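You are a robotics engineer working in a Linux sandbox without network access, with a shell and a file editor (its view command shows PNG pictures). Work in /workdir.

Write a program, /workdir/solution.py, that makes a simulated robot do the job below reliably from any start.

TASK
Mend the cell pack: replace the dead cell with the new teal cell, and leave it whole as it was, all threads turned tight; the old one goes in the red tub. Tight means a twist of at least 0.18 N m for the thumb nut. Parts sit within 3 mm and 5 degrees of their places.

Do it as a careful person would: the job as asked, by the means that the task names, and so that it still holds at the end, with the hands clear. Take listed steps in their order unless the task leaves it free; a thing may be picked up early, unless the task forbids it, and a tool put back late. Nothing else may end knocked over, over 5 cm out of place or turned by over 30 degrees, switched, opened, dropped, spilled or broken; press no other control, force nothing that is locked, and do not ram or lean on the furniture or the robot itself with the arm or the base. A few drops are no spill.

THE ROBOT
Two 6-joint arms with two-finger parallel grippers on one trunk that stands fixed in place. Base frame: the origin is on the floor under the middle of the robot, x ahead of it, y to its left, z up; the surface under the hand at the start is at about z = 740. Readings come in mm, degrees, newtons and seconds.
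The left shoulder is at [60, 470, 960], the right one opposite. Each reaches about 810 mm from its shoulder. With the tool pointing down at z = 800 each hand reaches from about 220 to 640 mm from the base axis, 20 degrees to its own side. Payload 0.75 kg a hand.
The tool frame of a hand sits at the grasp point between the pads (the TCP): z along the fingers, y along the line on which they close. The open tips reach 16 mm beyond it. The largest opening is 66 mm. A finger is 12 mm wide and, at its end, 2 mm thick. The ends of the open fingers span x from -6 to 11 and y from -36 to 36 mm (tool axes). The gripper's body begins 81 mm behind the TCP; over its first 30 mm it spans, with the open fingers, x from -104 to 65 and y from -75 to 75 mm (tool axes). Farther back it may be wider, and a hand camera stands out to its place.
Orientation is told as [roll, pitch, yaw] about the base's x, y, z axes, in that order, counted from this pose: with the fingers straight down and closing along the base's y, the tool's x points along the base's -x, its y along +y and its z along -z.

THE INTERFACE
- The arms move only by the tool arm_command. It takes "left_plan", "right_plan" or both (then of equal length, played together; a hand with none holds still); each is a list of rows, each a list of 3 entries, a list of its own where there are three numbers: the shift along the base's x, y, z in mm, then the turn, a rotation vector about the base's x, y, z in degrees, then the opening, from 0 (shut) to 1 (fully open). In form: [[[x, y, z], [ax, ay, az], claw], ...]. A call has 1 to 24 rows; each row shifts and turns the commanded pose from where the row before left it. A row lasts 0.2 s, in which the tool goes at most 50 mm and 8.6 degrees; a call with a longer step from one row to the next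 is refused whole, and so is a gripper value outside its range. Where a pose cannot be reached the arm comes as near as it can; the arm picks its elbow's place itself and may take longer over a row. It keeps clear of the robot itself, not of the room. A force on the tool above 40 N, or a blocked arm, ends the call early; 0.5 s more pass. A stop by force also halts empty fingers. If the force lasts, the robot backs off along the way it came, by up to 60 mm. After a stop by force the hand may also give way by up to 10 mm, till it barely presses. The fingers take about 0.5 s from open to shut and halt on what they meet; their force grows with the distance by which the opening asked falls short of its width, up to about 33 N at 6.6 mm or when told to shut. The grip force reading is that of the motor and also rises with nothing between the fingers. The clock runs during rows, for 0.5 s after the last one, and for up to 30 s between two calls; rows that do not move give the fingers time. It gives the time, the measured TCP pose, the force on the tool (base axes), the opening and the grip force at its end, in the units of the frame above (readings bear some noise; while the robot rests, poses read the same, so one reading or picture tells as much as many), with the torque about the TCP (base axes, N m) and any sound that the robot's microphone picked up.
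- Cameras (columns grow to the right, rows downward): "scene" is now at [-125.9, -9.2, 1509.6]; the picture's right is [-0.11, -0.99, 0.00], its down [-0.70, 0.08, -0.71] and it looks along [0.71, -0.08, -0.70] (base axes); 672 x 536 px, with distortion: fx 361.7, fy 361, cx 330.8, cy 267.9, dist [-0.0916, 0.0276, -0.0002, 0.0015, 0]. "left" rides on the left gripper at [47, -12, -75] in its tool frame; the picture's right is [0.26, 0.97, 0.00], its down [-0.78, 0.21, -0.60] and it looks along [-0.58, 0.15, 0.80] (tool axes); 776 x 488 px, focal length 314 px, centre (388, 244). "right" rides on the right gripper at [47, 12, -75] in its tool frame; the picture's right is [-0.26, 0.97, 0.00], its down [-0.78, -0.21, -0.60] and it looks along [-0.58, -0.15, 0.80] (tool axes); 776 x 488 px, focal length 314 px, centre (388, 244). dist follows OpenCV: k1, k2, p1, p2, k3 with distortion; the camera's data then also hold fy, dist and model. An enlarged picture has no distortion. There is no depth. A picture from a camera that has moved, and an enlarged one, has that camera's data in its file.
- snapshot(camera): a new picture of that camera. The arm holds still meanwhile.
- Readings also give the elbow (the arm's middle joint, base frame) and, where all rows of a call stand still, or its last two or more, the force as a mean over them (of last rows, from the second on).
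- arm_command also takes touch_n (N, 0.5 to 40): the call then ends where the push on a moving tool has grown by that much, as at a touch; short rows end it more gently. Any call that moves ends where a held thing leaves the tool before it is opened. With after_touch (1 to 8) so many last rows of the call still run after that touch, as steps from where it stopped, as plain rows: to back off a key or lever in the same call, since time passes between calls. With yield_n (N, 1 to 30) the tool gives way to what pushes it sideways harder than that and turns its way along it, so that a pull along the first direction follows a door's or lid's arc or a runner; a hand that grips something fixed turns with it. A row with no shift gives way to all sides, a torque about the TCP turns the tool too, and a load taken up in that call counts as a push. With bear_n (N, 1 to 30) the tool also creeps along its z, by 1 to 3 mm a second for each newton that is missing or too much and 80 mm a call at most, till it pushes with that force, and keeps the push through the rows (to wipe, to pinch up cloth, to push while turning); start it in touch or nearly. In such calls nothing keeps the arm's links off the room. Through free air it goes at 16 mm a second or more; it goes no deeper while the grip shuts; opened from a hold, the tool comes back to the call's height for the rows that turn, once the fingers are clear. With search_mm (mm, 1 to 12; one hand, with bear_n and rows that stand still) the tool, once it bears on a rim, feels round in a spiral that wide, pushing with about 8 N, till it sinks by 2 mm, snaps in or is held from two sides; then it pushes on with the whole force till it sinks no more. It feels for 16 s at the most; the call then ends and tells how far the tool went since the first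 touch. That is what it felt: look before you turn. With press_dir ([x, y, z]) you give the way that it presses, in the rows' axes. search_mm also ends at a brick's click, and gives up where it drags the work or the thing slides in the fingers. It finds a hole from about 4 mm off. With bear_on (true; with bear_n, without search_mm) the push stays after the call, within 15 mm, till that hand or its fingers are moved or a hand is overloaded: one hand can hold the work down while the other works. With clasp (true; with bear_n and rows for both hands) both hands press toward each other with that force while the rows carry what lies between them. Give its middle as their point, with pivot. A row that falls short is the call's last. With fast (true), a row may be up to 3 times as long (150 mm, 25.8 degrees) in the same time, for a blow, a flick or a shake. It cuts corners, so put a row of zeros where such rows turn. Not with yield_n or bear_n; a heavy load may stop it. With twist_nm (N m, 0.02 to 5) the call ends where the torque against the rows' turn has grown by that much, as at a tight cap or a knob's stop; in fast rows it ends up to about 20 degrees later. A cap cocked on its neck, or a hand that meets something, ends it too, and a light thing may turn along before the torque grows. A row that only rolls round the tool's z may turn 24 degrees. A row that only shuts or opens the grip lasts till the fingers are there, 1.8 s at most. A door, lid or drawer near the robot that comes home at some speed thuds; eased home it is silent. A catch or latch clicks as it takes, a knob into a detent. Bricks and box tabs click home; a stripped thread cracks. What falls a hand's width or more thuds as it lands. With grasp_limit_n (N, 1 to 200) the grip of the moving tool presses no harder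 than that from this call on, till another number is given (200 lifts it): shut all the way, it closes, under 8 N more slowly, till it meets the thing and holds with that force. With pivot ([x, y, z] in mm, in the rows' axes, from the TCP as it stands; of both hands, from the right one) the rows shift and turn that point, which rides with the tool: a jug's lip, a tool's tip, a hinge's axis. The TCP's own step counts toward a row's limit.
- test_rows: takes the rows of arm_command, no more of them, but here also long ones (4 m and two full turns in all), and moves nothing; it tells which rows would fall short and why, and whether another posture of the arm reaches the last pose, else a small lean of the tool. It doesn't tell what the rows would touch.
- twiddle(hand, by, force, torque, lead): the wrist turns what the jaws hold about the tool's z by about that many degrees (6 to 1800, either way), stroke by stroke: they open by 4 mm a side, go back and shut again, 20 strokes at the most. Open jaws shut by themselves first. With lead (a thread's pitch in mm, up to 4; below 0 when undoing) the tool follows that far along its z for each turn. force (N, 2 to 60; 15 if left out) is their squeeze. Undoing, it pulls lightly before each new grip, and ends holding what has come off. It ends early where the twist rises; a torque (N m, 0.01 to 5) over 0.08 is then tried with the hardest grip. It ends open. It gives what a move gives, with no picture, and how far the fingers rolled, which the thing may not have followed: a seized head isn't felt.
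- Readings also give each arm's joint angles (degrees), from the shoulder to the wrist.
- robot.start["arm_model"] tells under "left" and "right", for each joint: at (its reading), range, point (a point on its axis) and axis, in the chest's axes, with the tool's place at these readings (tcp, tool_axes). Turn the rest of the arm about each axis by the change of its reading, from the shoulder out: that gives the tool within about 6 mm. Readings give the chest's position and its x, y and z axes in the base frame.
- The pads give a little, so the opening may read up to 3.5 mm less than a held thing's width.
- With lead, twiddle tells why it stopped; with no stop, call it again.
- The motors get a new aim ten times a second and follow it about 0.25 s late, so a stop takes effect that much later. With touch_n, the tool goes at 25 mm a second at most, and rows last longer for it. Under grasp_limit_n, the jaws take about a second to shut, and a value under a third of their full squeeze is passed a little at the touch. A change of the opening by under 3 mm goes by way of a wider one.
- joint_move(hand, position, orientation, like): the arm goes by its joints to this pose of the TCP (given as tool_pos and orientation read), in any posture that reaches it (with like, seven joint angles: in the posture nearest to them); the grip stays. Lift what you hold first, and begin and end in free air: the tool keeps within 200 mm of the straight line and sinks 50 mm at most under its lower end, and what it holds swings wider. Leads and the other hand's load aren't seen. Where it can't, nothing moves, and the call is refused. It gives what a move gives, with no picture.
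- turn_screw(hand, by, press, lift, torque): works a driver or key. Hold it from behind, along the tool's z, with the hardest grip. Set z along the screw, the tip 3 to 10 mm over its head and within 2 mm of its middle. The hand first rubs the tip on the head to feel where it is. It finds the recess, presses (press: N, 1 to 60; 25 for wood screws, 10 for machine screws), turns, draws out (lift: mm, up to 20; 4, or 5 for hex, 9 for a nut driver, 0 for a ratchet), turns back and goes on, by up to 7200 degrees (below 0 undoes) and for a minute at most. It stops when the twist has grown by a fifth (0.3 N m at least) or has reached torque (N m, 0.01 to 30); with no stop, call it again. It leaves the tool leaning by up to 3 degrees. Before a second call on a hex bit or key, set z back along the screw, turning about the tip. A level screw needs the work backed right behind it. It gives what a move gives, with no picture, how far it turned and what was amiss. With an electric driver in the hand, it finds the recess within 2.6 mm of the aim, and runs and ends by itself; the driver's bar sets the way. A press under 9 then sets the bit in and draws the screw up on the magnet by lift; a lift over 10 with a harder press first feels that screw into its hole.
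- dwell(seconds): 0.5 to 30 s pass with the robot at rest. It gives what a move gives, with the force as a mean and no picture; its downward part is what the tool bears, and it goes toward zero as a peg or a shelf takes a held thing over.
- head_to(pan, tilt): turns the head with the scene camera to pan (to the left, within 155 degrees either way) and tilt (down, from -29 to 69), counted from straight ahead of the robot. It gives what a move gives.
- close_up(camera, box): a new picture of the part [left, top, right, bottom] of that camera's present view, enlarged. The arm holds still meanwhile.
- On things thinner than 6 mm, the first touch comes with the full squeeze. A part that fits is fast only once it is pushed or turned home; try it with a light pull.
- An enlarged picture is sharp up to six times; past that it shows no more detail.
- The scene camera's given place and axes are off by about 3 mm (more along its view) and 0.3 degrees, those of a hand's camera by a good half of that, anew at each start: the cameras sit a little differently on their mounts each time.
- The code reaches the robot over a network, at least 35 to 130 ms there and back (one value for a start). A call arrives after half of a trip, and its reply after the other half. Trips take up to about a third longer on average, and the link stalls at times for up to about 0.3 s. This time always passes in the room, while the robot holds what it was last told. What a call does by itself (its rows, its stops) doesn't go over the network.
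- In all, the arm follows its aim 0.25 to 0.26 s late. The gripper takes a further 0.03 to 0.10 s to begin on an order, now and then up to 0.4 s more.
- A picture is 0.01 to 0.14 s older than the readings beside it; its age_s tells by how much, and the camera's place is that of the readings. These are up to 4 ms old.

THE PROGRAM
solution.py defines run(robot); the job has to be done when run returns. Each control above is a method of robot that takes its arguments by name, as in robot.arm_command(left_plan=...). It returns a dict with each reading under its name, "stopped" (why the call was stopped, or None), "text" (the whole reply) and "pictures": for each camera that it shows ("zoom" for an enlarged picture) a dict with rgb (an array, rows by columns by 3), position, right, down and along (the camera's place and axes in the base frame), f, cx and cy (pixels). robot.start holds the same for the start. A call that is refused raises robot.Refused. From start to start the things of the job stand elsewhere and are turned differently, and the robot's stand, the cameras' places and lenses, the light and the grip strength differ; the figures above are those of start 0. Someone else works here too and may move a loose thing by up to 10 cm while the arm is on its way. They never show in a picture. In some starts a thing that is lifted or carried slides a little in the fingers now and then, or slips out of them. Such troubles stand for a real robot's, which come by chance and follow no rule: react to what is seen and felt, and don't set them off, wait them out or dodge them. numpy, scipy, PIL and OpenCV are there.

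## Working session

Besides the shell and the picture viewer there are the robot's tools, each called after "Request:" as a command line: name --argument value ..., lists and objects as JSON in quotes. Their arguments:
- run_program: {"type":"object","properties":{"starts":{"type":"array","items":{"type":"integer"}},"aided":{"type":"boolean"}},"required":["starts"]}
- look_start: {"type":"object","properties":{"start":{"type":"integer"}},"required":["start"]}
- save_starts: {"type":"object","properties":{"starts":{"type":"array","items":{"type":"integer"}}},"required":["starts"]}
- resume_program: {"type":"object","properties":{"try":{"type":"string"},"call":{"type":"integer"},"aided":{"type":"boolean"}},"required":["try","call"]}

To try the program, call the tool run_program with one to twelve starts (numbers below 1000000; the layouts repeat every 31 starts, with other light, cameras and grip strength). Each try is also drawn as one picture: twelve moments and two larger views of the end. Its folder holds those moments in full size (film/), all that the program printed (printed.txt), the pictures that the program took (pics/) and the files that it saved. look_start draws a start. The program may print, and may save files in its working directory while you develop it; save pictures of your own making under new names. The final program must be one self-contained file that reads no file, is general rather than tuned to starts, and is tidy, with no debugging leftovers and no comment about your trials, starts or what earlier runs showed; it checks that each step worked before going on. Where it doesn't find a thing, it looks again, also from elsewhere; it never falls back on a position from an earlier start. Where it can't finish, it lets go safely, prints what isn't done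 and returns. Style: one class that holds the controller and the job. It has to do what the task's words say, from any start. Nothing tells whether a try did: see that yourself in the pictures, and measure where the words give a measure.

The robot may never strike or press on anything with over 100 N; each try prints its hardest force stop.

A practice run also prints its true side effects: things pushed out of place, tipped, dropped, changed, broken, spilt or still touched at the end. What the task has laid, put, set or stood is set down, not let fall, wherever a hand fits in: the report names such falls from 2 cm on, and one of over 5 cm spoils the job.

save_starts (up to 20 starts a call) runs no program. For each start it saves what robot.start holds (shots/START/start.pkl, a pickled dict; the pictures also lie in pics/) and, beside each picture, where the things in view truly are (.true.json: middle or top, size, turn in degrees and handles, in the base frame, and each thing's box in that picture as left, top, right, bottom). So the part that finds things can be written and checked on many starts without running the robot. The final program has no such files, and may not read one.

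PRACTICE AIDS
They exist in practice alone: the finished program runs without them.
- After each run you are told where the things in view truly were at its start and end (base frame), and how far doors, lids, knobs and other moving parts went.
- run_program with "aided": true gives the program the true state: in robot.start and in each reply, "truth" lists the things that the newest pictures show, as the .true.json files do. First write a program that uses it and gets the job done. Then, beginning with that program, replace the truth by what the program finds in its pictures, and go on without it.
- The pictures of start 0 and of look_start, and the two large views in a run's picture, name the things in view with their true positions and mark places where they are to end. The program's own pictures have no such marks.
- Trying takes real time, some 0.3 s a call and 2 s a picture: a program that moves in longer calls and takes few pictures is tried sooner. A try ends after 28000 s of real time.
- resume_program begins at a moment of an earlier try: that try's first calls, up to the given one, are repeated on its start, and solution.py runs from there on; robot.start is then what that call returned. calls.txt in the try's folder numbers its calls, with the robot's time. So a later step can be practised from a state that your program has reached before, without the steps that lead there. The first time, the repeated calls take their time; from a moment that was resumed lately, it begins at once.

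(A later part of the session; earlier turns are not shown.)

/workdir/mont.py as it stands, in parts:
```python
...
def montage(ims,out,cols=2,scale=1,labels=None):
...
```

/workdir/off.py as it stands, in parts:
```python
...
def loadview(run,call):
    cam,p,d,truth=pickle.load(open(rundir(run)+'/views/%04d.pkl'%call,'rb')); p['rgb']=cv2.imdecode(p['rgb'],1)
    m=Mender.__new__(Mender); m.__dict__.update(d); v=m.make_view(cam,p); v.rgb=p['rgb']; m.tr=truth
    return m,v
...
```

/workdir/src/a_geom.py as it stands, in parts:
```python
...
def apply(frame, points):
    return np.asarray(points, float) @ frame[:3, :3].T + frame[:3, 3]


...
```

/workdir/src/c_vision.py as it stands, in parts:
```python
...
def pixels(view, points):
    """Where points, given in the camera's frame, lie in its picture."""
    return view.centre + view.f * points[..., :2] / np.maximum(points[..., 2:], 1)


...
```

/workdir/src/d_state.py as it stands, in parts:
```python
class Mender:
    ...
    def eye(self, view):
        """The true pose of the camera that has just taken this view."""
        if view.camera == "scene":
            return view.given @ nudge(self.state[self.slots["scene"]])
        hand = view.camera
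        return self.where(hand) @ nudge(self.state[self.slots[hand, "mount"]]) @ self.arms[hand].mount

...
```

```bash
cd /workdir && cat src/x_dev.py && cat off.py && cat mock.py && cat br lg ev ed.py mont.py
```

```text
# ======== development hooks
import pickle as _pk, time as _time, os as _os, glob as _glob, traceback as _tb
from PIL import Image as _Im
np.set_printoptions(precision=2, suppress=True, linewidth=200)
class _Count:
    def __init__(s, r, n=0): s._r = r; s.n = n; s.start = r.start; s.Refused = r.Refused; s.truth = None; s.log = []
    def __getattr__(s, k):
        f = getattr(s._r, k)
        def g(**kw):
            s.n += 1
            if s.n > 1100 or _time.process_time() > 450: raise TimeoutError('dev limit')
            r = f(**kw)
            if r.get('truth'): s.truth = r['truth']
            extra = [l for l in r['text'].split('\n') if not l.startswith(('t:', 'left_', 'right_', 'chest', 'head pan', 'left joints', 'right joints', 'taken', 'stops so far', 'stopped in')) and 'times; it has' not in l]
            if extra or r['stopped']: print('  !', s.n, k, r['stopped'], extra)
            return r
        return g
_fit = fit
_cur = {}
def fit(view, expected, doubt, trace):
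    t = _time.process_time(); r = _fit(view, expected, doubt, trace); m = _cur['m']
    if r is None: print('  fit', m.robot.n, view.camera, _cur.get('name'), 'None')
    else: print('  fit', m.robot.n, view.camera, _cur.get('name'), '%.0f %.2f' % (r.merit, r.share), '' if r.doubt is doubt[0] else 'WIDE', own_gap(r.frame, expected).round(1))
    T = r.frame if r else expected; mk = trace(T, 4)
    im = np.clip(view.smooth, 0, 255).astype(np.uint8).copy(); sc = 1
    if len(mk.points):
        p = pixels(view, apply(T, mk.points)); e, ok = find_edges(view, T, mk, 2.5); d = norm(e - p, axis=1)
        for a, o, dd in zip(p, ok, d): cv2.circle(im, tuple(np.round(a * 16).astype(int)), 12, (0, 255, 0) if o and dd < 1.2 else (255, 0, 255), -1, cv2.LINE_AA, 4)
    _os.makedirs('fits', exist_ok=True); _Im.fromarray(im).save('fits/%04d_%s.jpg' % (m.robot.n, str(_cur.get('name')).replace(' ', '_')), quality=88)
    return r
class Dev(Mender):
    def learn(self, view, name, *a):
        _cur['name'] = name; _cur['m'] = self
        return Mender.learn(self, view, name, *a)
    def dump(self):
        d = {k: v for k, v in self.__dict__.items() if k != 'robot'}
        d['reading'] = {k: v for k, v in d['reading'].items() if k != 'pictures'}
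        return d
    def make_view(self, camera, picture):
        _os.makedirs('views', exist_ok=True)
        p = dict(picture); p['rgb'] = cv2.imencode('.png', np.asarray(p['rgb']))[1]
        _pk.dump((camera, p, {k: v for k, v in self.dump().items() if k not in ('head', 'clutter', 'ground')}, self.robot.truth), open('views/%04d.pkl' % self.robot.n, 'wb'))
        return Mender.make_view(self, camera, picture)
    def mark(self, tag):
        print('MARK', tag, self.robot.n, 't', self.reading['t']); _pk.dump(self.dump(), open('state_%d.pkl' % self.robot.n, 'wb'))
    def command(self, hand, aims, **o):
        r = Mender.command(self, hand, aims, **o); a = self.arms[hand]
        self.robot.log.append((self.robot.n, hand, _cur.get('mode'), len(aims), a.aim.copy(), a.angles.copy(), a.offset.copy()))
        return r
    def settle(self, hand, goal, *a, **k):
        n = self.robot.n; e = gap(goal, self.where(hand)); _cur['mode'] = 'settle'
        r = Mender.settle(self, hand, goal, *a, **k); _cur['mode'] = None
        print('  settle', n, self.robot.n - n, e[:3].round(1), gap(goal, self.where(hand)).round(1)); return r
    def show(self, h, tag=''):
        r = self.reading; T = inv(self.where('pack')) @ self.where(h); a = self.arms[h]
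        print(tag, self.robot.n, r['t'], 'in pack', T[:3, 3], 'z', T[:2, 2] * 57.3, 'yaw %.1f' % heading(-T[:3, 0]), 'F', r[h + '_contact_force'], r[h + '_moment'], 'o', r[h + '_opening'], r[h + '_grip_force'], 'lag', self.lag(h))
    def truth(self, *names):
        for t in self.robot.truth or []:
            if t['name'] in names: print('   truth', t['name'], t.get('centre'), t['yaw'], t.get('tilt'), t.get('foot_top_z'))
    def mark_step(self, i, text):
        self.at = i; self.mark('%d %s' % (i, text))
def _traced(name, fmt):
    f = getattr(Mender, name)
    def g(self, *a, **k):
        t = _time.process_time(); r = f(self, *a, **k)
        s = fmt(self, a, r)
        if s is not None: print(' ', name, self.robot.n, *s, '%.1fs' % (_time.process_time() - t))
        return r
    setattr(Dev, name, g)
def _p(T): return None if T is None else '%s yaw %.0f lean %.0f' % (T[:3, 3].round(), heading(T[:3, 1]) - 90, min(tilt(T), 180 - tilt(T)))
def _inpack(m, h): T = inv(m.where('pack')) @ m.where(h); return T[:3, 3].round(1)
_traced('approach', lambda m, a, r: (a[0], a[1], _p(m.where(a[0])), m.arms[a[0]].angles.round()))
_traced('seize', lambda m, a, r: (m.reading[a[0] + '_opening'], m.reading[a[0] + '_grip_force']))
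_traced('best_spot', lambda m, a, r: (a[0], a[1], '%.1f' % r[0], _p(r[1])))
_traced('best_in_tub', lambda m, a, r: (_p(r),))
_traced('best_for_pack', lambda m, a, r: (gap(r, m.where('pack')).round(),))
_traced('dip', lambda m, a, r: (m.off_place(m.held(a[0]))[:5],))
_traced('rub', lambda m, a, r: (m.off_place(m.held(a[0]))[:5],))
_traced('tealness', lambda m, a, r: ['%d:%.2f' % (len(x), np.median(x) if x else 0) for x in r])
_traced('roll', lambda m, a, r: (_inpack(m, a[0]), 'J6 %.0f' % m.arms[a[0]].angles[5], 'Mz', m.reading[a[0] + '_moment'][2], 'o', m.reading[a[0] + '_opening']))
0 and _traced('move', lambda m, a, r: (m.reading[a[0] + '_contact_force'], gap(a[1], m.where(a[0])).round(1)) if abs(m.reading[a[0] + '_opening'] - 33) < 2 and not m.held(a[0]) else None)
def job(m, first=0, last=99):
    for i, (text, *step) in enumerate(m.steps()):
        if first <= i < last: m.mark_step(i, text); m.persist(*step)
def run(robot):
    import sys; out=sys.stdout; sys.stdout=open('log.txt','w',buffering=1)
    if RESUME:
        m = Dev.__new__(Dev); m.__dict__.update(_pk.load(open(_glob.glob('/workdir/runs/%s/state_%d.pkl' % RESUME)[0], 'rb'))); m.robot = _Count(robot, RESUME[1])
    else:
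        m = Dev(_Count(robot))
    try: experiment(m)
    except Exception as e: _tb.print_exc(file=sys.stdout); print('EXC',repr(e),file=out)
    m.mark('end'); _pk.dump(m.robot.log, open('moves.pkl', 'wb')); print('cpu', _time.process_time())
    sys.stdout.close(); sys.stdout=out
import pickle,glob,sys,numpy as np
src=''.join(open(f).read() for f in sorted(glob.glob('/workdir/src/[a-w]_*.py')))
exec(src)
np.set_printoptions(precision=2,suppress=True,linewidth=200,sign=' ',floatmode='fixed')
def rundir(n): return glob.glob('/workdir/runs/%03d_start%s'%(n if isinstance(n,tuple) else (n,'*')))[0]
def load(run,call=None):
    fs=glob.glob(rundir(run)+'/state_%s.pkl'%(call or '*'))
    m=Mender.__new__(Mender); m.__dict__.update(pickle.load(open(max(fs,key=lambda f:int(f.split('_')[-1][:-4])),'rb'))); return m
def loadview(run,call):
    cam,p,d,truth=pickle.load(open(rundir(run)+'/views/%04d.pkl'%call,'rb')); p['rgb']=cv2.imdecode(p['rgb'],1)
    m=Mender.__new__(Mender); m.__dict__.update(d); v=m.make_view(cam,p); v.rgb=p['rgb']; m.tr=truth
    return m,v
from mont import montage
def rectify(m,v,frame,z,xr,yr,k=6):
    X,Y=np.meshgrid(np.arange(xr[0],xr[1],1/k),np.arange(yr[1],yr[0],-1/k))
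    p=pixels(v,apply(inv(m.eye(v))@frame,np.stack([X,Y,0*X+z],-1)))
    im=cv2.remap(v.rgb,p.astype(np.float32),None,cv2.INTER_CUBIC)
    for x in range(int(np.ceil(xr[0]/10))*10,int(xr[1]),10):
        u=int((x-xr[0])*k); cv2.line(im,(u,0),(u,8),(255,255,0)); cv2.putText(im,str(x),(u-10,20),0,.35,(255,255,0))
        for y in range(int(np.ceil(yr[0]/10))*10,int(yr[1]),10): cv2.circle(im,(u,int((yr[1]-y)*k)),1,(255,255,0),-1)
    return im
def tune(views,name,shape,p0,free,part=None,iters=4,verbose=True):
    """views: list of (m,v); adjusts shape parameters together with each view's pose"""
    from scipy.optimize import least_squares
    p=dict(p0); part=part or name
    frames=[inv(m.eye(v))@m.where(name) for m,v in views]
    for it in range(iters):
        S=shape(p); dS=[(shape({**p,k:p[k]+1})-S) for k in free]; A=[];b=[]
        for i,(m,v) in enumerate(views):
            m.things[part].solids=S; tr=m.tracer(v,name); mk=tr(frames[i],3); e,ok=find_edges(v,frames[i],mk,(5,4,3,2.5)[min(it,3)])
            P,N,e=mk.points[ok],mk.normals[ok],e[ok]; miss=((pixels(v,apply(frames[i],P))-e)*N).sum(1); R=pixel_rates(v,frames[i],P,N)
            L=apply(inv(m.where(part))@m.where(name),P); lo,hi=S[:,1:4],S[:,4:7]; sh=(L[:,None]-lo)/np.maximum(hi-lo,1e-6)
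            onb=(np.abs(sh)<1e-4)|(np.abs(sh-1)<1e-4); ins=((sh>-1e-4)&(sh<1+1e-4)).all(2); rad=np.abs(norm(sh[...,:2]-.5,axis=2)-.5)<1e-4
            own=ins&np.where(S[:,0]>0,rad,onb.sum(2)>=2); j=own.argmax(1); has=own.any(1); s=sh[np.arange(len(j)),j]
            D=np.stack([((d[j,1:4]*(1-s)+d[j,4:7]*s)*R[:,:3]).sum(1)*has for d in dS],1)
            a=np.zeros((len(P),6*len(views))); a[:,6*i:6*i+6]=R; A.append(np.c_[D,a]); b.append(miss)
            if it==iters-1 and verbose: print('share %.2f'%((np.abs(miss)<1.2).sum()/len(ok)),len(ok),end='; ')
        A=np.vstack(A);b=np.concatenate(b);x=np.zeros(A.shape[1])
        for _ in range(8):
            w=1/(1+((A@x+b)/(1.5 if it<2 else .8))**2)**2; H=A.T@(A*w[:,None])+np.eye(len(x))*.3; x=-np.linalg.solve(H,A.T@(w*b))
        for k,d in zip(free,x): p[k]+=d
        for i in range(len(views)): frames[i]=frames[i]@nudge(x[len(free)+6*i:][:6])
    print({k:(round(p[k],2),round(float(s),2)) for k,s in zip(free,np.sqrt(np.diag(inv(H))))})
    return p,frames
def overlay(m,v,name,T=None,sc=1):
    T=inv(m.eye(v))@m.where(name) if T is None else T; mk=m.tracer(v,name)(T,4); im=cv2.resize(v.rgb,None,fx=sc,fy=sc,interpolation=cv2.INTER_CUBIC)
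    if len(mk.points):
        p=pixels(v,apply(T,mk.points)); e,ok=find_edges(v,T,mk,2.5); d=norm(e-p,axis=1)
        for a,o,dd in zip((p+.5)*sc-.5,ok,d): cv2.circle(im,tuple(np.round(a*16).astype(int)),14,(0,255,0) if o and dd<1.2 else (255,0,255),-1,cv2.LINE_AA,4)
    return im
def drawmap(m,extra=()):
    g=m.ground.reshape(MAP_SHAPE); im=np.stack([g*100+30]*3,-1).astype(np.uint8)
    def ix(p): 
        i=np.clip(((np.atleast_2d(p)[:,:2]-MAP[0,:2])/MAP_STEP).round().astype(int),0,np.array(MAP_SHAPE)-1); return i[:,0],i[:,1]
    for n,t in m.things.items():
        if t.on is None: im[ix(apply(m.where(n),cloud(t.solids)))]=(200,60,60)
    for n,T in extra:
        if T is not None: im[ix(apply(T,KINDS[n].points))]=(60,60,220)
    a=np.radians(np.arange(0,360,.3))
    for r in (300,HANDY): im[ix(m.arms[m.main].shoulder[:2]+r*np.c_[np.cos(a),np.sin(a)])]=(0,160,0)
    return np.ascontiguousarray(im[::-1,::-1][30:,:330])
"""crude stand-in for the robot, for smoke tests: python3 mock.py START [first last]"""
import sys,os,pickle,json,glob,numpy as np
exec(open('/workdir/solution.py').read())
class Mock:
    class Refused(Exception): pass
    def __init__(s,n):
        s.start=pickle.load(open('/workdir/shots/%d/start.pkl'%n,'rb')); s.w=w=Mender(s); s.t=0; s.n=0; s.hook=lambda s:None
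        T=json.load(open(glob.glob('/workdir/shots/%d/pics/*scene*.true.json'%n)[0])); T=T if isinstance(T,list) else T['things']; g=lambda n:[t for t in T if t['name']==n]
        b=g('cell pack base')[0]; c=max(g('teal cell'),key=lambda t:norm(np.array(t['centre'])-b['centre'])); tub=g('reject tub')[0]
        for k,t in (('pack',b),('tub',tub),('new cell',c)): w.note(k,None,yawed(t['yaw'],t['centre'][:2]+[TABLE]),[0]*6)
        w.places['dead cell']=pose((13,0,13))
        for k,p in w.places.items(): w.note(k,'pack',p,[0]*6)
        w.places['new cell']=pose((13,0,13))
        w.note('good','pack',pose((0,0,13)),[0]*6,row_shape(x for x in SOCKETS if x!=13))
        w.note('sign',None,pose((0,0,TABLE)),[0]*6,np.array([(0,780,-300,0,790,700,220,190,190,190),(0,-900,-2000,0,300,2000,.1,70,80,90),(0,380,520,0,600,900,30,90,120,60)]))
        s.cmd={h:raised(tool_at(s.start[h+'_tool_pos'],0),10) for h in HANDS}; s.open={h:66. for h in HANDS}; s.turns={k:0. for k in NUTS}; s.grip={h:None for h in HANDS}
        s.head=Mender.camera_pose(s.start['pictures']['scene'])
    def reply(s,stopped=None,**pics):
        s.n+=1; s.hook(s); r=dict(s.start,t=s.t,stopped=stopped,text='t:',pictures=pics)
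        for h,a in s.w.arms.items():
            T=s.w.where(h); r[h+'_tool_pos']=T[:3,3]; r[h+'_orientation']=Rotation.from_matrix((T@pose(turn=(0,180,0)))[:3,:3]).as_euler('xyz',degrees=True)
            r[h+'_joint angles']=np.insert(a.angles,2,0); r[h+'_opening']=s.open[h]
        return r
    def release(s,h):
        w=s.w; k=s.grip[h]; s.grip[h]=None
        if k is None or w.things[k].on!=h: return
        if k in w.places and norm(w.off_place(k)[:2])<3 and w.off_place(k)[2]<12:
            w.note(k,'pack',raised(w.places[k],6*(k in NUTS)),[0]*6); s.turns[k]=6.5
        else:
            T=w.where(k); rest=min(KINDS[k].rests,key=lambda r:abs(tilt(r)-tilt(T))); ax=2 if 45<tilt(rest)<135 else 0
            fall=apply(T,KINDS[k].points)[:,2].min()-TABLE
            if fall>15: print('MOCK fall',k,fall)
            w.note(k,None,yawed(heading(T[:3,ax]),(*T[:2,3],TABLE))@rest,[0]*6)
    def arm_command(s,twist_nm=None,fast=False,grasp_limit_n=None,**k):
        (key,rows),=k.items(); h=key[:-5]; w=s.w; a=w.arms[h]; assert 1<=len(rows)<=24
        for sh,tu,c in rows:
            assert norm(sh)<=50*(1+2*fast) and norm(tu)<=8.6*(1+2*fast) and 0<=c<=1,(sh,tu,c); json.dumps([sh,tu,c]); s.t+=.2
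            if c*66>s.open[h]+.1: s.release(h)
            if not s.grip[h]:
                for k in KINDS:
                    if k in('tub','pack') or not c*66<KINDS[k].girth<s.open[h]: continue
                    p=apply(inv(w.where(h))@w.where(k),KINDS[k].points); p=p[(np.abs(p[:,0]-2)<6)&(p[:,2]<15.9)&(p[:,2]>-20)&(np.abs(p[:,1])<s.open[h]/2)]
                    if len(p) and np.ptp(p[:,1])>KINDS[k].girth-6 and (not s.grip[h] or k!='board'):
                        s.grip[h]='pack' if k=='cover' and any(w.things[n].on=='pack' for n in NUTS) else k; g=KINDS[k].girth
                s.open[h]=g if s.grip[h] else c*66; k=s.grip[h]
                if k and not(k in NUTS and w.things[k].on=='pack'): w.hand_over(k,h,[0]*6)
            T=s.cmd[h]; T[:3,:3]=pose(turn=tu)[:3,:3]@T[:3,:3]; T[:3,3]+=sh
            q=w.solve(h,T)
            if q is None: print('MOCK unreachable'); continue
            st,sl=w.trailing(h,q); q=q-st; old=a.angles; z0=w.where(h)[2,3]; a.angles=np.clip(old,q-sl,q+sl); k=s.grip[h]
            if k in NUTS and w.things[k].on=='pack':
                s.turns[k]=min(s.turns[k]+(a.angles[5]-old[5])*a.sense/360,6.5); w.note(k,'pack',raised(w.places[k],max(s.turns[k],0)),[0]*6)
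                if s.turns[k]<-.02 and twist_nm: s.turns[k]=0; s.cmd[h]=w.chain(h,a.angles+st)[0]@nudge([2,1,1,.3,.3,1.5]); return s.reply('the torque grew')
                if s.turns[k]>6.39 and w.where(h)[2,3]>z0+1 and not fast: w.hand_over(k,h,[0]*6)
        return s.reply()
    def head_to(s,pan,tilt):
        s.head=yawed(pan,s.head[:3,3])@pose(turn=(0,90+tilt,0))@yawed(-90); return s.reply()
    def picture(s,cam,f,W,H):
        w=s.w; v=SimpleNamespace(f=f,centre=np.array([W,H])/2-.5); rays=sight_lines(v,np.indices((H,W)).reshape(2,-1).T[:,::-1])
        col=cast([(inv(cam)@w.where(k),t.solids) for k,t in w.things.items()],rays)[1]; col[~col.any(1)]=110
        for k,c in dict(teal=(42,105,97),brown=(85,58,40),orange=(180,102,48)).items(): col[(col==COLOUR[k]).all(1)]=c
        return dict(rgb=cv2.GaussianBlur(col.reshape(H,W,3),(0,0),.6).astype(np.uint8),position=cam[:3,3],right=cam[:3,0],down=cam[:3,1],along=cam[:3,2],f=f,cx=W/2,cy=H/2)
    def snapshot(s,camera):
        return s.reply(**{camera:s.picture(s.head,361,672,536) if camera=='scene' else s.picture(s.w.where(camera)@s.w.arms[camera].mount,314,776,488)})
    def close_up(s,camera,box):
        d=np.r_[(np.array(box[:2])+box[2:])/2-(336,268),361]; R=np.eye(4); R[:3,:3]=Rotation.align_vectors([d/norm(d)],[[0,0,1]])[0].as_matrix()
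        return s.reply(zoom=s.picture(s.head@R,norm(d)*672/(box[2]-box[0]),672,536))
if __name__=='__main__':
    import shutil; d='/tmp/mock%s'%sys.argv[1]; shutil.rmtree(d,ignore_errors=True); os.makedirs(d); os.chdir(d)
    r=Mock(int(sys.argv[1].split('_')[0]))
    if len(sys.argv)>2: exec(open('/workdir/'+sys.argv[2]).read())
    run(r); w=r.w
    print({k:(t.on,round(norm(w.off_place(k)[:3]),1)) for k,t in w.things.items() if k in w.places},(inv(w.where('tub'))@w.where('dead cell'))[:3,3],r.turns)
#!/bin/bash
# br RUN : brief digest of all starts
for d in /workdir/runs/$(printf %03d $1)_start*; do echo "== ${d##*/}"; awk '/^MARK/{m=$0} /^  !|trying again|Error|Mishap|^cpu/{if(m)print m; m=""; print}' $d/log.txt | grep -v "torque grew" | sed 's/  */ /g' | cut -c1-${W:-150} | awk '/^MARK/{m=$0;next} {if(m)print m; m=""; print}' | head -${N:-14}; done
#!/bin/bash
# lg RUN[_startK] [grep -v patterns]
d=$(ls -d /workdir/runs/$(printf %03d ${1%%_*})_start$([[ $1 == *_* ]] && echo ${1##*_} || echo '*') | head -1)
sed 's/ in pack//; s/  */ /g; s/\[ /[/g; s/ \]/]/g' $d/log.txt | cut -c1-${W:-170}
#!/usr/bin/env python3
# ev RUN: surprising fits
import sys,glob,re
for d in sorted(glob.glob('/workdir/runs/%03d_start*'%int(sys.argv[1])),key=lambda d:int(d.split('start')[1])):
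    out=[];step=0;dips={}
    for l in open(d+'/log.txt'):
        if l.startswith('MARK') and l.split()[1]!='end': step=int(l.split()[1])
        if l.startswith('  dip'): dips[step]=dips.get(step,0)+1
        m=re.match(r'  fit (\d+) (\w+) ([a-z ]+) (\d+) ([\d.]+) (WIDE)? *\[(.*)\]',l)
        if m and step>1 and m[3] not in('left','right'):
            v=[float(x) for x in m[7].split()]
            if (m[2]!='right' and (max(map(abs,v[:3]))>float(sys.argv[2] if len(sys.argv)>2 else 4) or max(map(abs,v[3:5]))>5)) or m[6] or float(m[5])<.6: out.append('   %d/%s %s %s %s %s %s %s'%(step,m[1],m[2][0],m[3],m[4],m[5],'W' if m[6] else '',' '.join('%.0f'%x for x in v)))
    print(d.split('/')[-1],'dips',*dips.values())
    for o in out[:9]: print(o)
def sub(f,a,b):
    f='/workdir/src/'+f+'.py'; s=open(f).read(); assert s.count(a)==1,(f,a,s.count(a)); open(f,'w').write(s.replace(a,b))
def swap(f,name,new):
    """replace a whole def"""
    import re
    f='/workdir/src/'+f+'.py'; s=open(f).read()
    m=re.search(r'^( *)def %s\(.*?\n(?:(?:\1 .*)?\n)*'%name,s,re.M); assert m,name
    old=m.group(0); tail=old[len(old.rstrip('\n')):]
    open(f,'w').write(s[:m.start()]+(new.strip('\n')+tail if new else '')+s[m.end():])
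import sys,pickle,numpy as np,cv2
from PIL import Image
def montage(ims,out,cols=2,scale=1,labels=None):
    ims=[np.array(Image.open(i).convert('RGB')) if isinstance(i,str) else i for i in ims]
    ims=[cv2.resize(i,None,fx=scale,fy=scale,interpolation=cv2.INTER_AREA if scale<1 else cv2.INTER_CUBIC) if scale!=1 else i.copy() for i in ims]
    h=max(i.shape[0] for i in ims);w=max(i.shape[1] for i in ims)
    W=np.zeros((h*((len(ims)+cols-1)//cols),w*min(cols,len(ims)),3),np.uint8)
    for k,i in enumerate(ims):
        if labels: cv2.putText(i,str(labels[k]),(5,18),0,0.6,(255,255,0),2)
        W[h*(k//cols):h*(k//cols)+i.shape[0],w*(k%cols):w*(k%cols)+i.shape[1]]=i
    Image.fromarray(W).save(out)
if __name__=='__main__':
    import glob,os
    run=glob.glob('runs/%03d_*'%int(sys.argv[1]))[0]; cols=int(sys.argv[2]); sc=float(sys.argv[3])
    fs=[]
    for a in sys.argv[4:]: fs+=sorted(glob.glob(f'{run}/pics/{int(a):03d}_*.png') if a.isdigit() else glob.glob(f'{run}/pics/{a}.png'))
    montage(fs,'/tmp/a.png',cols,sc,[os.path.basename(f) for f in fs])
```

```bash
cd /workdir && ls runs/028_start1/views | tail -40 | tr '\n' ' '; echo; grep -n "SHOOT\|LOOSE" runs/028_start*/log.txt; cat > t24.py <<'E'
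from off import *
ims=[]
for st,cs in ((1,(210,212,214,216)),(24,(220,222,224,226))):
    for c in cs:
        try: m,v=loadview((28,st),c)
        except Exception as e: print(e); continue
        t=min([t for t in m.tr if t['name']=='teal cell'],key=lambda t:t['centre'][2]); print(t)
        p=pixels(v,apply(inv(m.eye(v)),t['centre'])).astype(int)
        im=np.pad(v.rgb,((120,120),(120,120),(0,0)))[p[1]+20:p[1]+220,p[0]+20:p[0]+220]
        ims.append(im)
montage(ims,'/tmp/a.png',4,2)
E
python3 t24.py
```

```text
0047.pkl 0050.pkl 0056.pkl 0062.pkl 0075.pkl 0087.pkl 0090.pkl 0098.pkl 0102.pkl 0130.pkl 0141.pkl 0154.pkl 0157.pkl 0167.pkl 0170.pkl 0197.pkl 0199.pkl 0203.pkl 0210.pkl 0212.pkl 0214.pkl 0217.pkl 0220.pkl 0248.pkl 0250.pkl 0253.pkl 0256.pkl 0262.pkl 0266.pkl 0268.pkl 0272.pkl 0281.pkl 0283.pkl 0287.pkl 0296.pkl 0298.pkl 0303.pkl 0312.pkl 0314.pkl 0318.pkl 
runs/028_start1/log.txt:145:LOOSE 209 teal cell [564.0, 452.0, 749.0] -8.0 90
runs/028_start1/log.txt:146:SHOOT 210
runs/028_start1/log.txt:182:LOOSE 278 thumb nut [349.0, 117.0, 747.0] -177.0 0
runs/028_start1/log.txt:190:LOOSE 293 thumb nut [351.0, 114.0, 747.0] -168.0 0
runs/028_start1/log.txt:198:LOOSE 309 thumb nut [350.0, 115.0, 747.0] -161.0 0
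runs/028_start17/log.txt:138:LOOSE 206 teal cell [101.0, 37.0, 172.0] 42.0 0
runs/028_start24/log.txt:148:LOOSE 219 teal cell [560.0, 486.0, 749.0] -20.0 90
runs/028_start24/log.txt:149:SHOOT 220
runs/028_start24/log.txt:185:LOOSE 289 thumb nut [352.0, 101.0, 747.0] -170.0 0
runs/028_start24/log.txt:193:LOOSE 305 thumb nut [352.0, 100.0, 747.0] -161.0 0
runs/028_start24/log.txt:201:LOOSE 320 thumb nut [352.0, 101.0, 747.0] -154.0 0
{'name': 'teal cell', 'centre': [564.0, 452.0, 749.0], 'size': [18.0, 18.0, 65.0], 'yaw': -8.0, 'tilt': 90, 'foot_top_z': [737.0, 762.0]}
{'name': 'teal cell', 'centre': [564.0, 452.0, 749.0], 'size': [18.0, 18.0, 65.0], 'yaw': -8.0, 'tilt': 90, 'foot_top_z': [737.0, 762.0]}
{'name': 'teal cell', 'centre': [564.0, 452.0, 749.0], 'size': [18.0, 18.0, 65.0], 'yaw': -8.0, 'tilt': 90, 'foot_top_z': [737.0, 762.0]}
[Errno 2] No such file or directory: '/workdir/runs/028_start1/views/0216.pkl'
{'name': 'teal cell', 'centre': [560.0, 486.0, 749.0], 'size': [18.0, 18.0, 65.0], 'yaw': -20.0, 'tilt': 90, 'foot_top_z': [736.0, 762.0]}
{'name': 'teal cell', 'centre': [560.0, 486.0, 749.0], 'size': [18.0, 18.0, 65.0], 'yaw': -20.0, 'tilt': 90, 'foot_top_z': [736.0, 762.0]}
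{'name': 'teal cell', 'centre': [560.0, 486.0, 749.0], 'size': [18.0, 18.0, 65.0], 'yaw': -20.0, 'tilt': 90, 'foot_top_z': [736.0, 762.0]}
[Errno 2] No such file or directory: '/workdir/runs/028_start24/views/0226.pkl'
```

View /tmp/a.png

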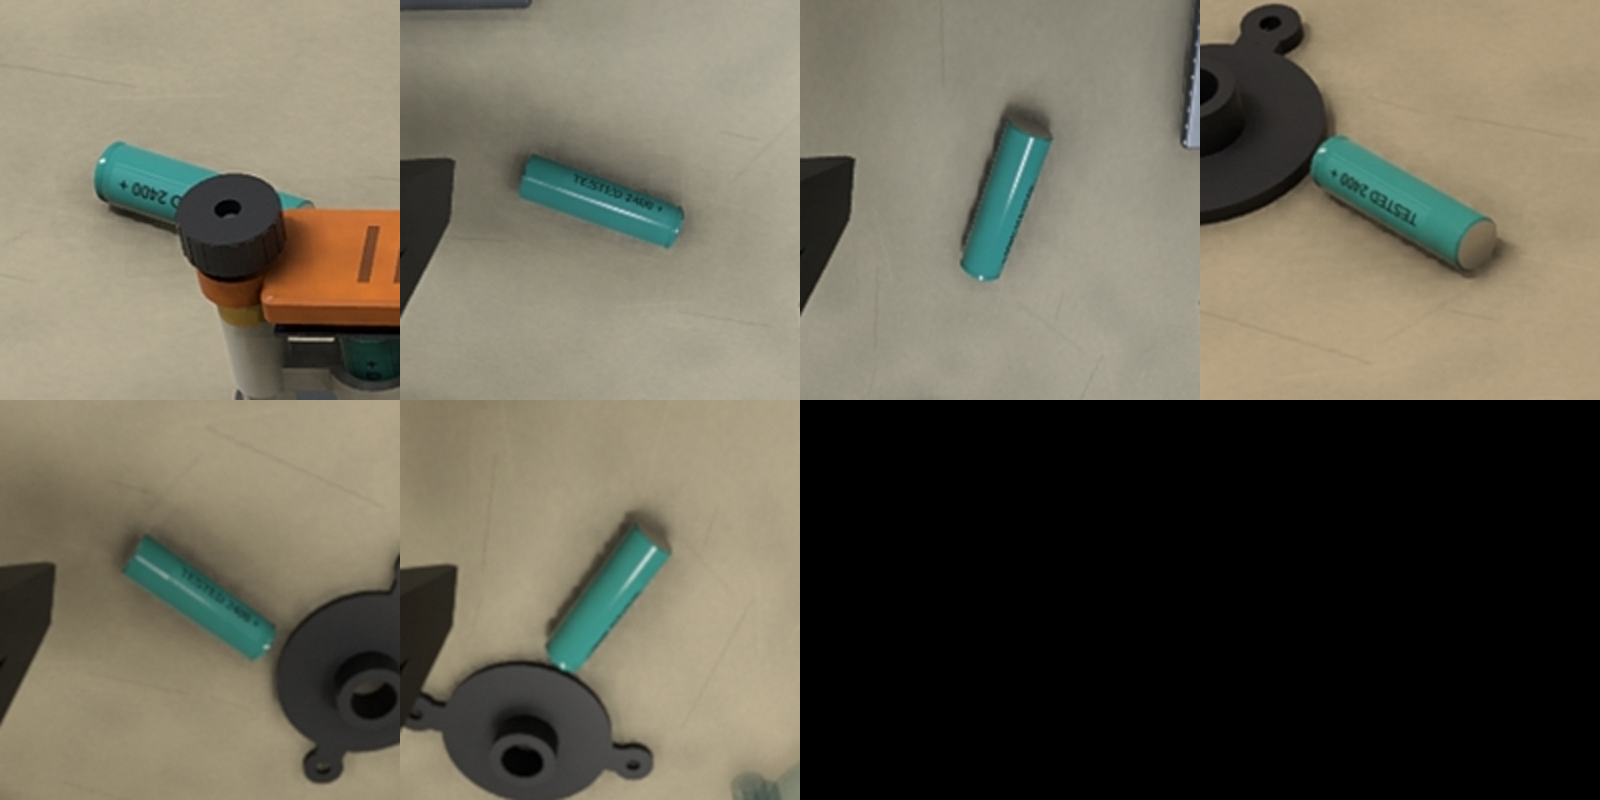

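```bash
cd /workdir && cat > st <<'E'
#!/usr/bin/env python3
# st RUN...: share statistics by step and thing
import sys,glob,re,numpy as np,collections
S=collections.defaultdict(list)
for r in sys.argv[1:]:
  for d in glob.glob('/workdir/runs/%03d_start*'%int(r)):
    step=0;last='';k=0
    for l in open(d+'/log.txt'):
        if l.startswith('MARK') and l.split()[1]!='end': step=int(l.split()[1]); last='begin'
        w=l.split()
        if w and w[0] in('approach','seize','best_spot','dip','best_in_tub'): last=w[0]
        m=re.match(r'  fit (\d+) (\w+) ([a-z ]+) (\d+) ([\d.]+) (WIDE)? *\[(.*)\]',l)
        if m and step>1: S[(m[3].split()[-1] if 'nut' in m[3] else m[3],m[2][0]=='s',last)].append((float(m[5]),float(m[4]),np.linalg.norm([float(x) for x in m[7].split()][:3]),d.split('start')[1]+':'+m[1]))
for k in sorted(S):
    v=sorted(S[k]); print(k,len(v),'share',[(x[0],x[3]) for x in v[:2]],'med %.2f'%v[len(v)//2][0],'minmerit',min(x[1] for x in v),'shift',np.percentile([x[2] for x in v],(50,95,100)).round(1))
E
chmod +x st; ./st 27; ./lg 27_12 | grep -n -B12 -A8 "slipped" | cut -c1-220 | head -60
```

```text
('board', False, 'begin') 33 share [(0.37, '14:244'), (0.6, '12:228')] med 0.82 minmerit 21.0 shift [0.3 0.9 1.5]
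('board', False, 'best_spot') 20 share [(0.62, '14:188'), (0.71, '10:180')] med 0.87 minmerit 74.0 shift [0.2 0.9 1.2]
('board', False, 'dip') 11 share [(0.76, '12:248'), (0.77, '7:259')] med 0.91 minmerit 107.0 shift [0.3 1.1 1.6]
('board', False, 'seize') 33 share [(0.7, '12:232'), (0.78, '11:178')] med 0.89 minmerit 95.0 shift [0.6 1.3 1.8]
('board', True, 'begin') 1 share [(0.85, '14:245')] med 0.85 minmerit 144.0 shift [1.1 1.1 1.1]
('board', True, 'best_spot') 5 share [(0.69, '12:171'), (0.7, '12:171')] med 0.77 minmerit 93.0 shift [0.8 0.9 0.9]
('cover', False, 'begin') 33 share [(0.97, '9:261'), (0.99, '8:288')] med 1.00 minmerit 269.0 shift [0.2 0.6 0.9]
('cover', False, 'best_spot') 22 share [(0.97, '9:159'), (0.97, '9:153')] med 1.00 minmerit 403.0 shift [0.3 0.7 3.9]
('cover', False, 'dip') 12 share [(0.95, '9:286'), (1.0, '7:289')] med 1.00 minmerit 361.0 shift [0.1 0.2 0.2]
('cover', False, 'seize') 33 share [(0.94, '9:275'), (0.96, '8:181')] med 0.99 minmerit 471.0 shift [0.3 1.2 2.8]
('dead cell', False, 'begin') 11 share [(0.93, '14:195'), (0.97, '7:193')] med 1.00 minmerit 25.0 shift [0. 0. 0.]
('dead cell', False, 'best_in_tub') 11 share [(0.54, '10:199'), (0.64, '9:198')] med 0.72 minmerit 23.0 shift [0.9 2.7 2.9]
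('dead cell', False, 'seize') 11 share [(0.88, '10:192'), (0.9, '4:190')] med 0.94 minmerit 50.0 shift [0.8 1.  1. ]
('new cell', False, 'begin') 22 share [(0.74, '9:208'), (0.74, '9:210')] med 0.97 minmerit 35.0 shift [0.4 1.3 1.4]
('new cell', False, 'best_spot') 44 share [(0.71, '3:51'), (0.73, '9:49')] med 0.97 minmerit 14.0 shift [1.  2.7 2.9]
('new cell', False, 'dip') 12 share [(0.94, '13:233'), (0.97, '10:237')] med 1.00 minmerit 27.0 shift [0.2 0.4 0.4]
('new cell', False, 'seize') 33 share [(0.8, '7:221'), (0.82, '9:220')] med 0.98 minmerit 34.0 shift [0.8 2.5 3. ]
('nut', False, 'approach') 89 share [(0.69, '14:353'), (0.76, '9:355')] med 0.95 minmerit 25.0 shift [0.4 1.6 5.4]
('nut', False, 'begin') 88 share [(0.0, '12:284'), (0.75, '9:307')] med 0.91 minmerit 0.0 shift [0.2 0.6 0.9]
('nut', False, 'best_spot') 50 share [(0.77, '12:305'), (0.79, '9:96')] med 0.94 minmerit 30.0 shift [0.3 1.1 3.2]
('nut', False, 'dip') 22 share [(0.87, '9:322'), (0.88, '0:385')] med 0.95 minmerit 45.0 shift [0.4 0.8 0.9]
('nut', False, 'seize') 45 share [(0.7, '0:309'), (0.72, '11:302')] med 1.00 minmerit 23.0 shift [0.3 1.  1.1]
('nut', True, 'begin') 8 share [(0.19, '12:285'), (0.49, '12:291')] med 1.00 minmerit 2.0 shift [ 1.4 13.1 18.9]
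('pack', False, 'approach') 67 share [(0.7, '10:432'), (0.72, '11:443')] med 0.90 minmerit 110.0 shift [1.  3.  3.3]
('pack', False, 'begin') 116 share [(0.75, '12:174'), (0.75, '12:176')] med 0.93 minmerit 178.0 shift [0.5 1.  1.3]
('pack', False, 'best_spot') 10 share [(0.66, '7:33'), (0.7, '11:23')] med 0.84 minmerit 75.0 shift [1.  3.2 4. ]
('pack', False, 'dip') 57 share [(0.72, '12:222'), (0.74, '10:260')] med 0.90 minmerit 29.0 shift [0.4 0.9 2.1]
('pack', False, 'seize') 128 share [(0.53, '9:275'), (0.6, '10:273')] med 0.93 minmerit 15.0 shift [0.3 1.5 2. ]
('pack', True, 'approach') 48 share [(0.71, '11:129'), (0.73, '11:131')] med 0.85 minmerit 379.0 shift [ 0.2  4.  24.4]
('right', False, 'best_spot') 15 share [(0.88, '11:21'), (0.88, '7:31')] med 0.95 minmerit 94.0 shift [0.1 4.8 4.9]
('tub', False, 'best_spot') 14 share [(0.76, '14:35'), (0.76, '14:31')] med 0.99 minmerit 28.0 shift [ 1.6 10.1 11.1]
('tub', True, 'best_in_tub') 11 share [(0.84, '12:188'), (0.85, '9:195')] med 0.88 minmerit 463.0 shift [0.1 4.3 8.3]
('tub', True, 'seize') 11 share [(0.57, '9:193'), (0.84, '12:186')] med 0.89 minmerit 236.0 shift [0.4 0.6 0.6]
111- settle 145 0 [-2.3 0.4 -0.8] [-2.3 0.4 -0.8 0.1 0.3 0.]
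112- fit 150 left cover 419 1.00 [0.1 0.1 -0.5 -0. 0.1 0.]
113-MARK 7 take off the board 150 t 345.2
114- fit 155 left pack 217 0.82 [0.3 0.2 0. 0. -0. 0.]
115- fit 157 left pack 260 0.85 [-0. -0.1 -0. 0. 0. 0.]
116- fit 157 left board 92 0.74 [0.1 0. -0. -0. 0. -0.]
117- settle 158 0 [0.7 0.4 -1.1] [0.7 0.4 -1.1 -0.1 -0.1 0.3]
118- approach 158 left board [463. 238. 836.] yaw -99 lean 0 [29. 31. 89. 1. 60. -68.] 3.7s
119- seize 159 27.5 33.3 0.0s
120- fit 162 left board 165 0.89 [0.5 -0.6 -0.6 -0.1 -0.1 -0.1]
121- best_spot 162 left board 0.7 [365. 235. 740.] yaw -105 lean 0 0.4s
122- ! 164 arm_command stopped in row 7 (left hand): the held thing left the tool; the commanded pose is now the measured one []
123:the board has slipped from the fingers; trying again
124- fit 171 scene board 108 0.70 [0.5 -0.7 -0.2 -0. 0. -0.1]
125- fit 171 scene board 153 0.83 [-0.5 0.6 -0.2 0. -0. -0.1]
126- fit 171 scene board 93 0.69 [-0.2 0.2 0.1 -0. -0. 0.1]
127- fit 171 scene board 114 0.77 [0.2 -0.1 0.1 0. 0. 0.1]
128- fit 171 scene board 153 0.83 [-0.5 0.6 -0.2 0. -0. -0.1]
129-MARK 8 put the dead cell in the tub 171 t 382.4
130- fit 174 left pack 219 0.75 [-0.1 -0.6 0.1 0. -0. 0.1]
131- fit 176 left pack 298 0.75 [0.2 0.6 0.1 0.1 -0. -0.]
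```

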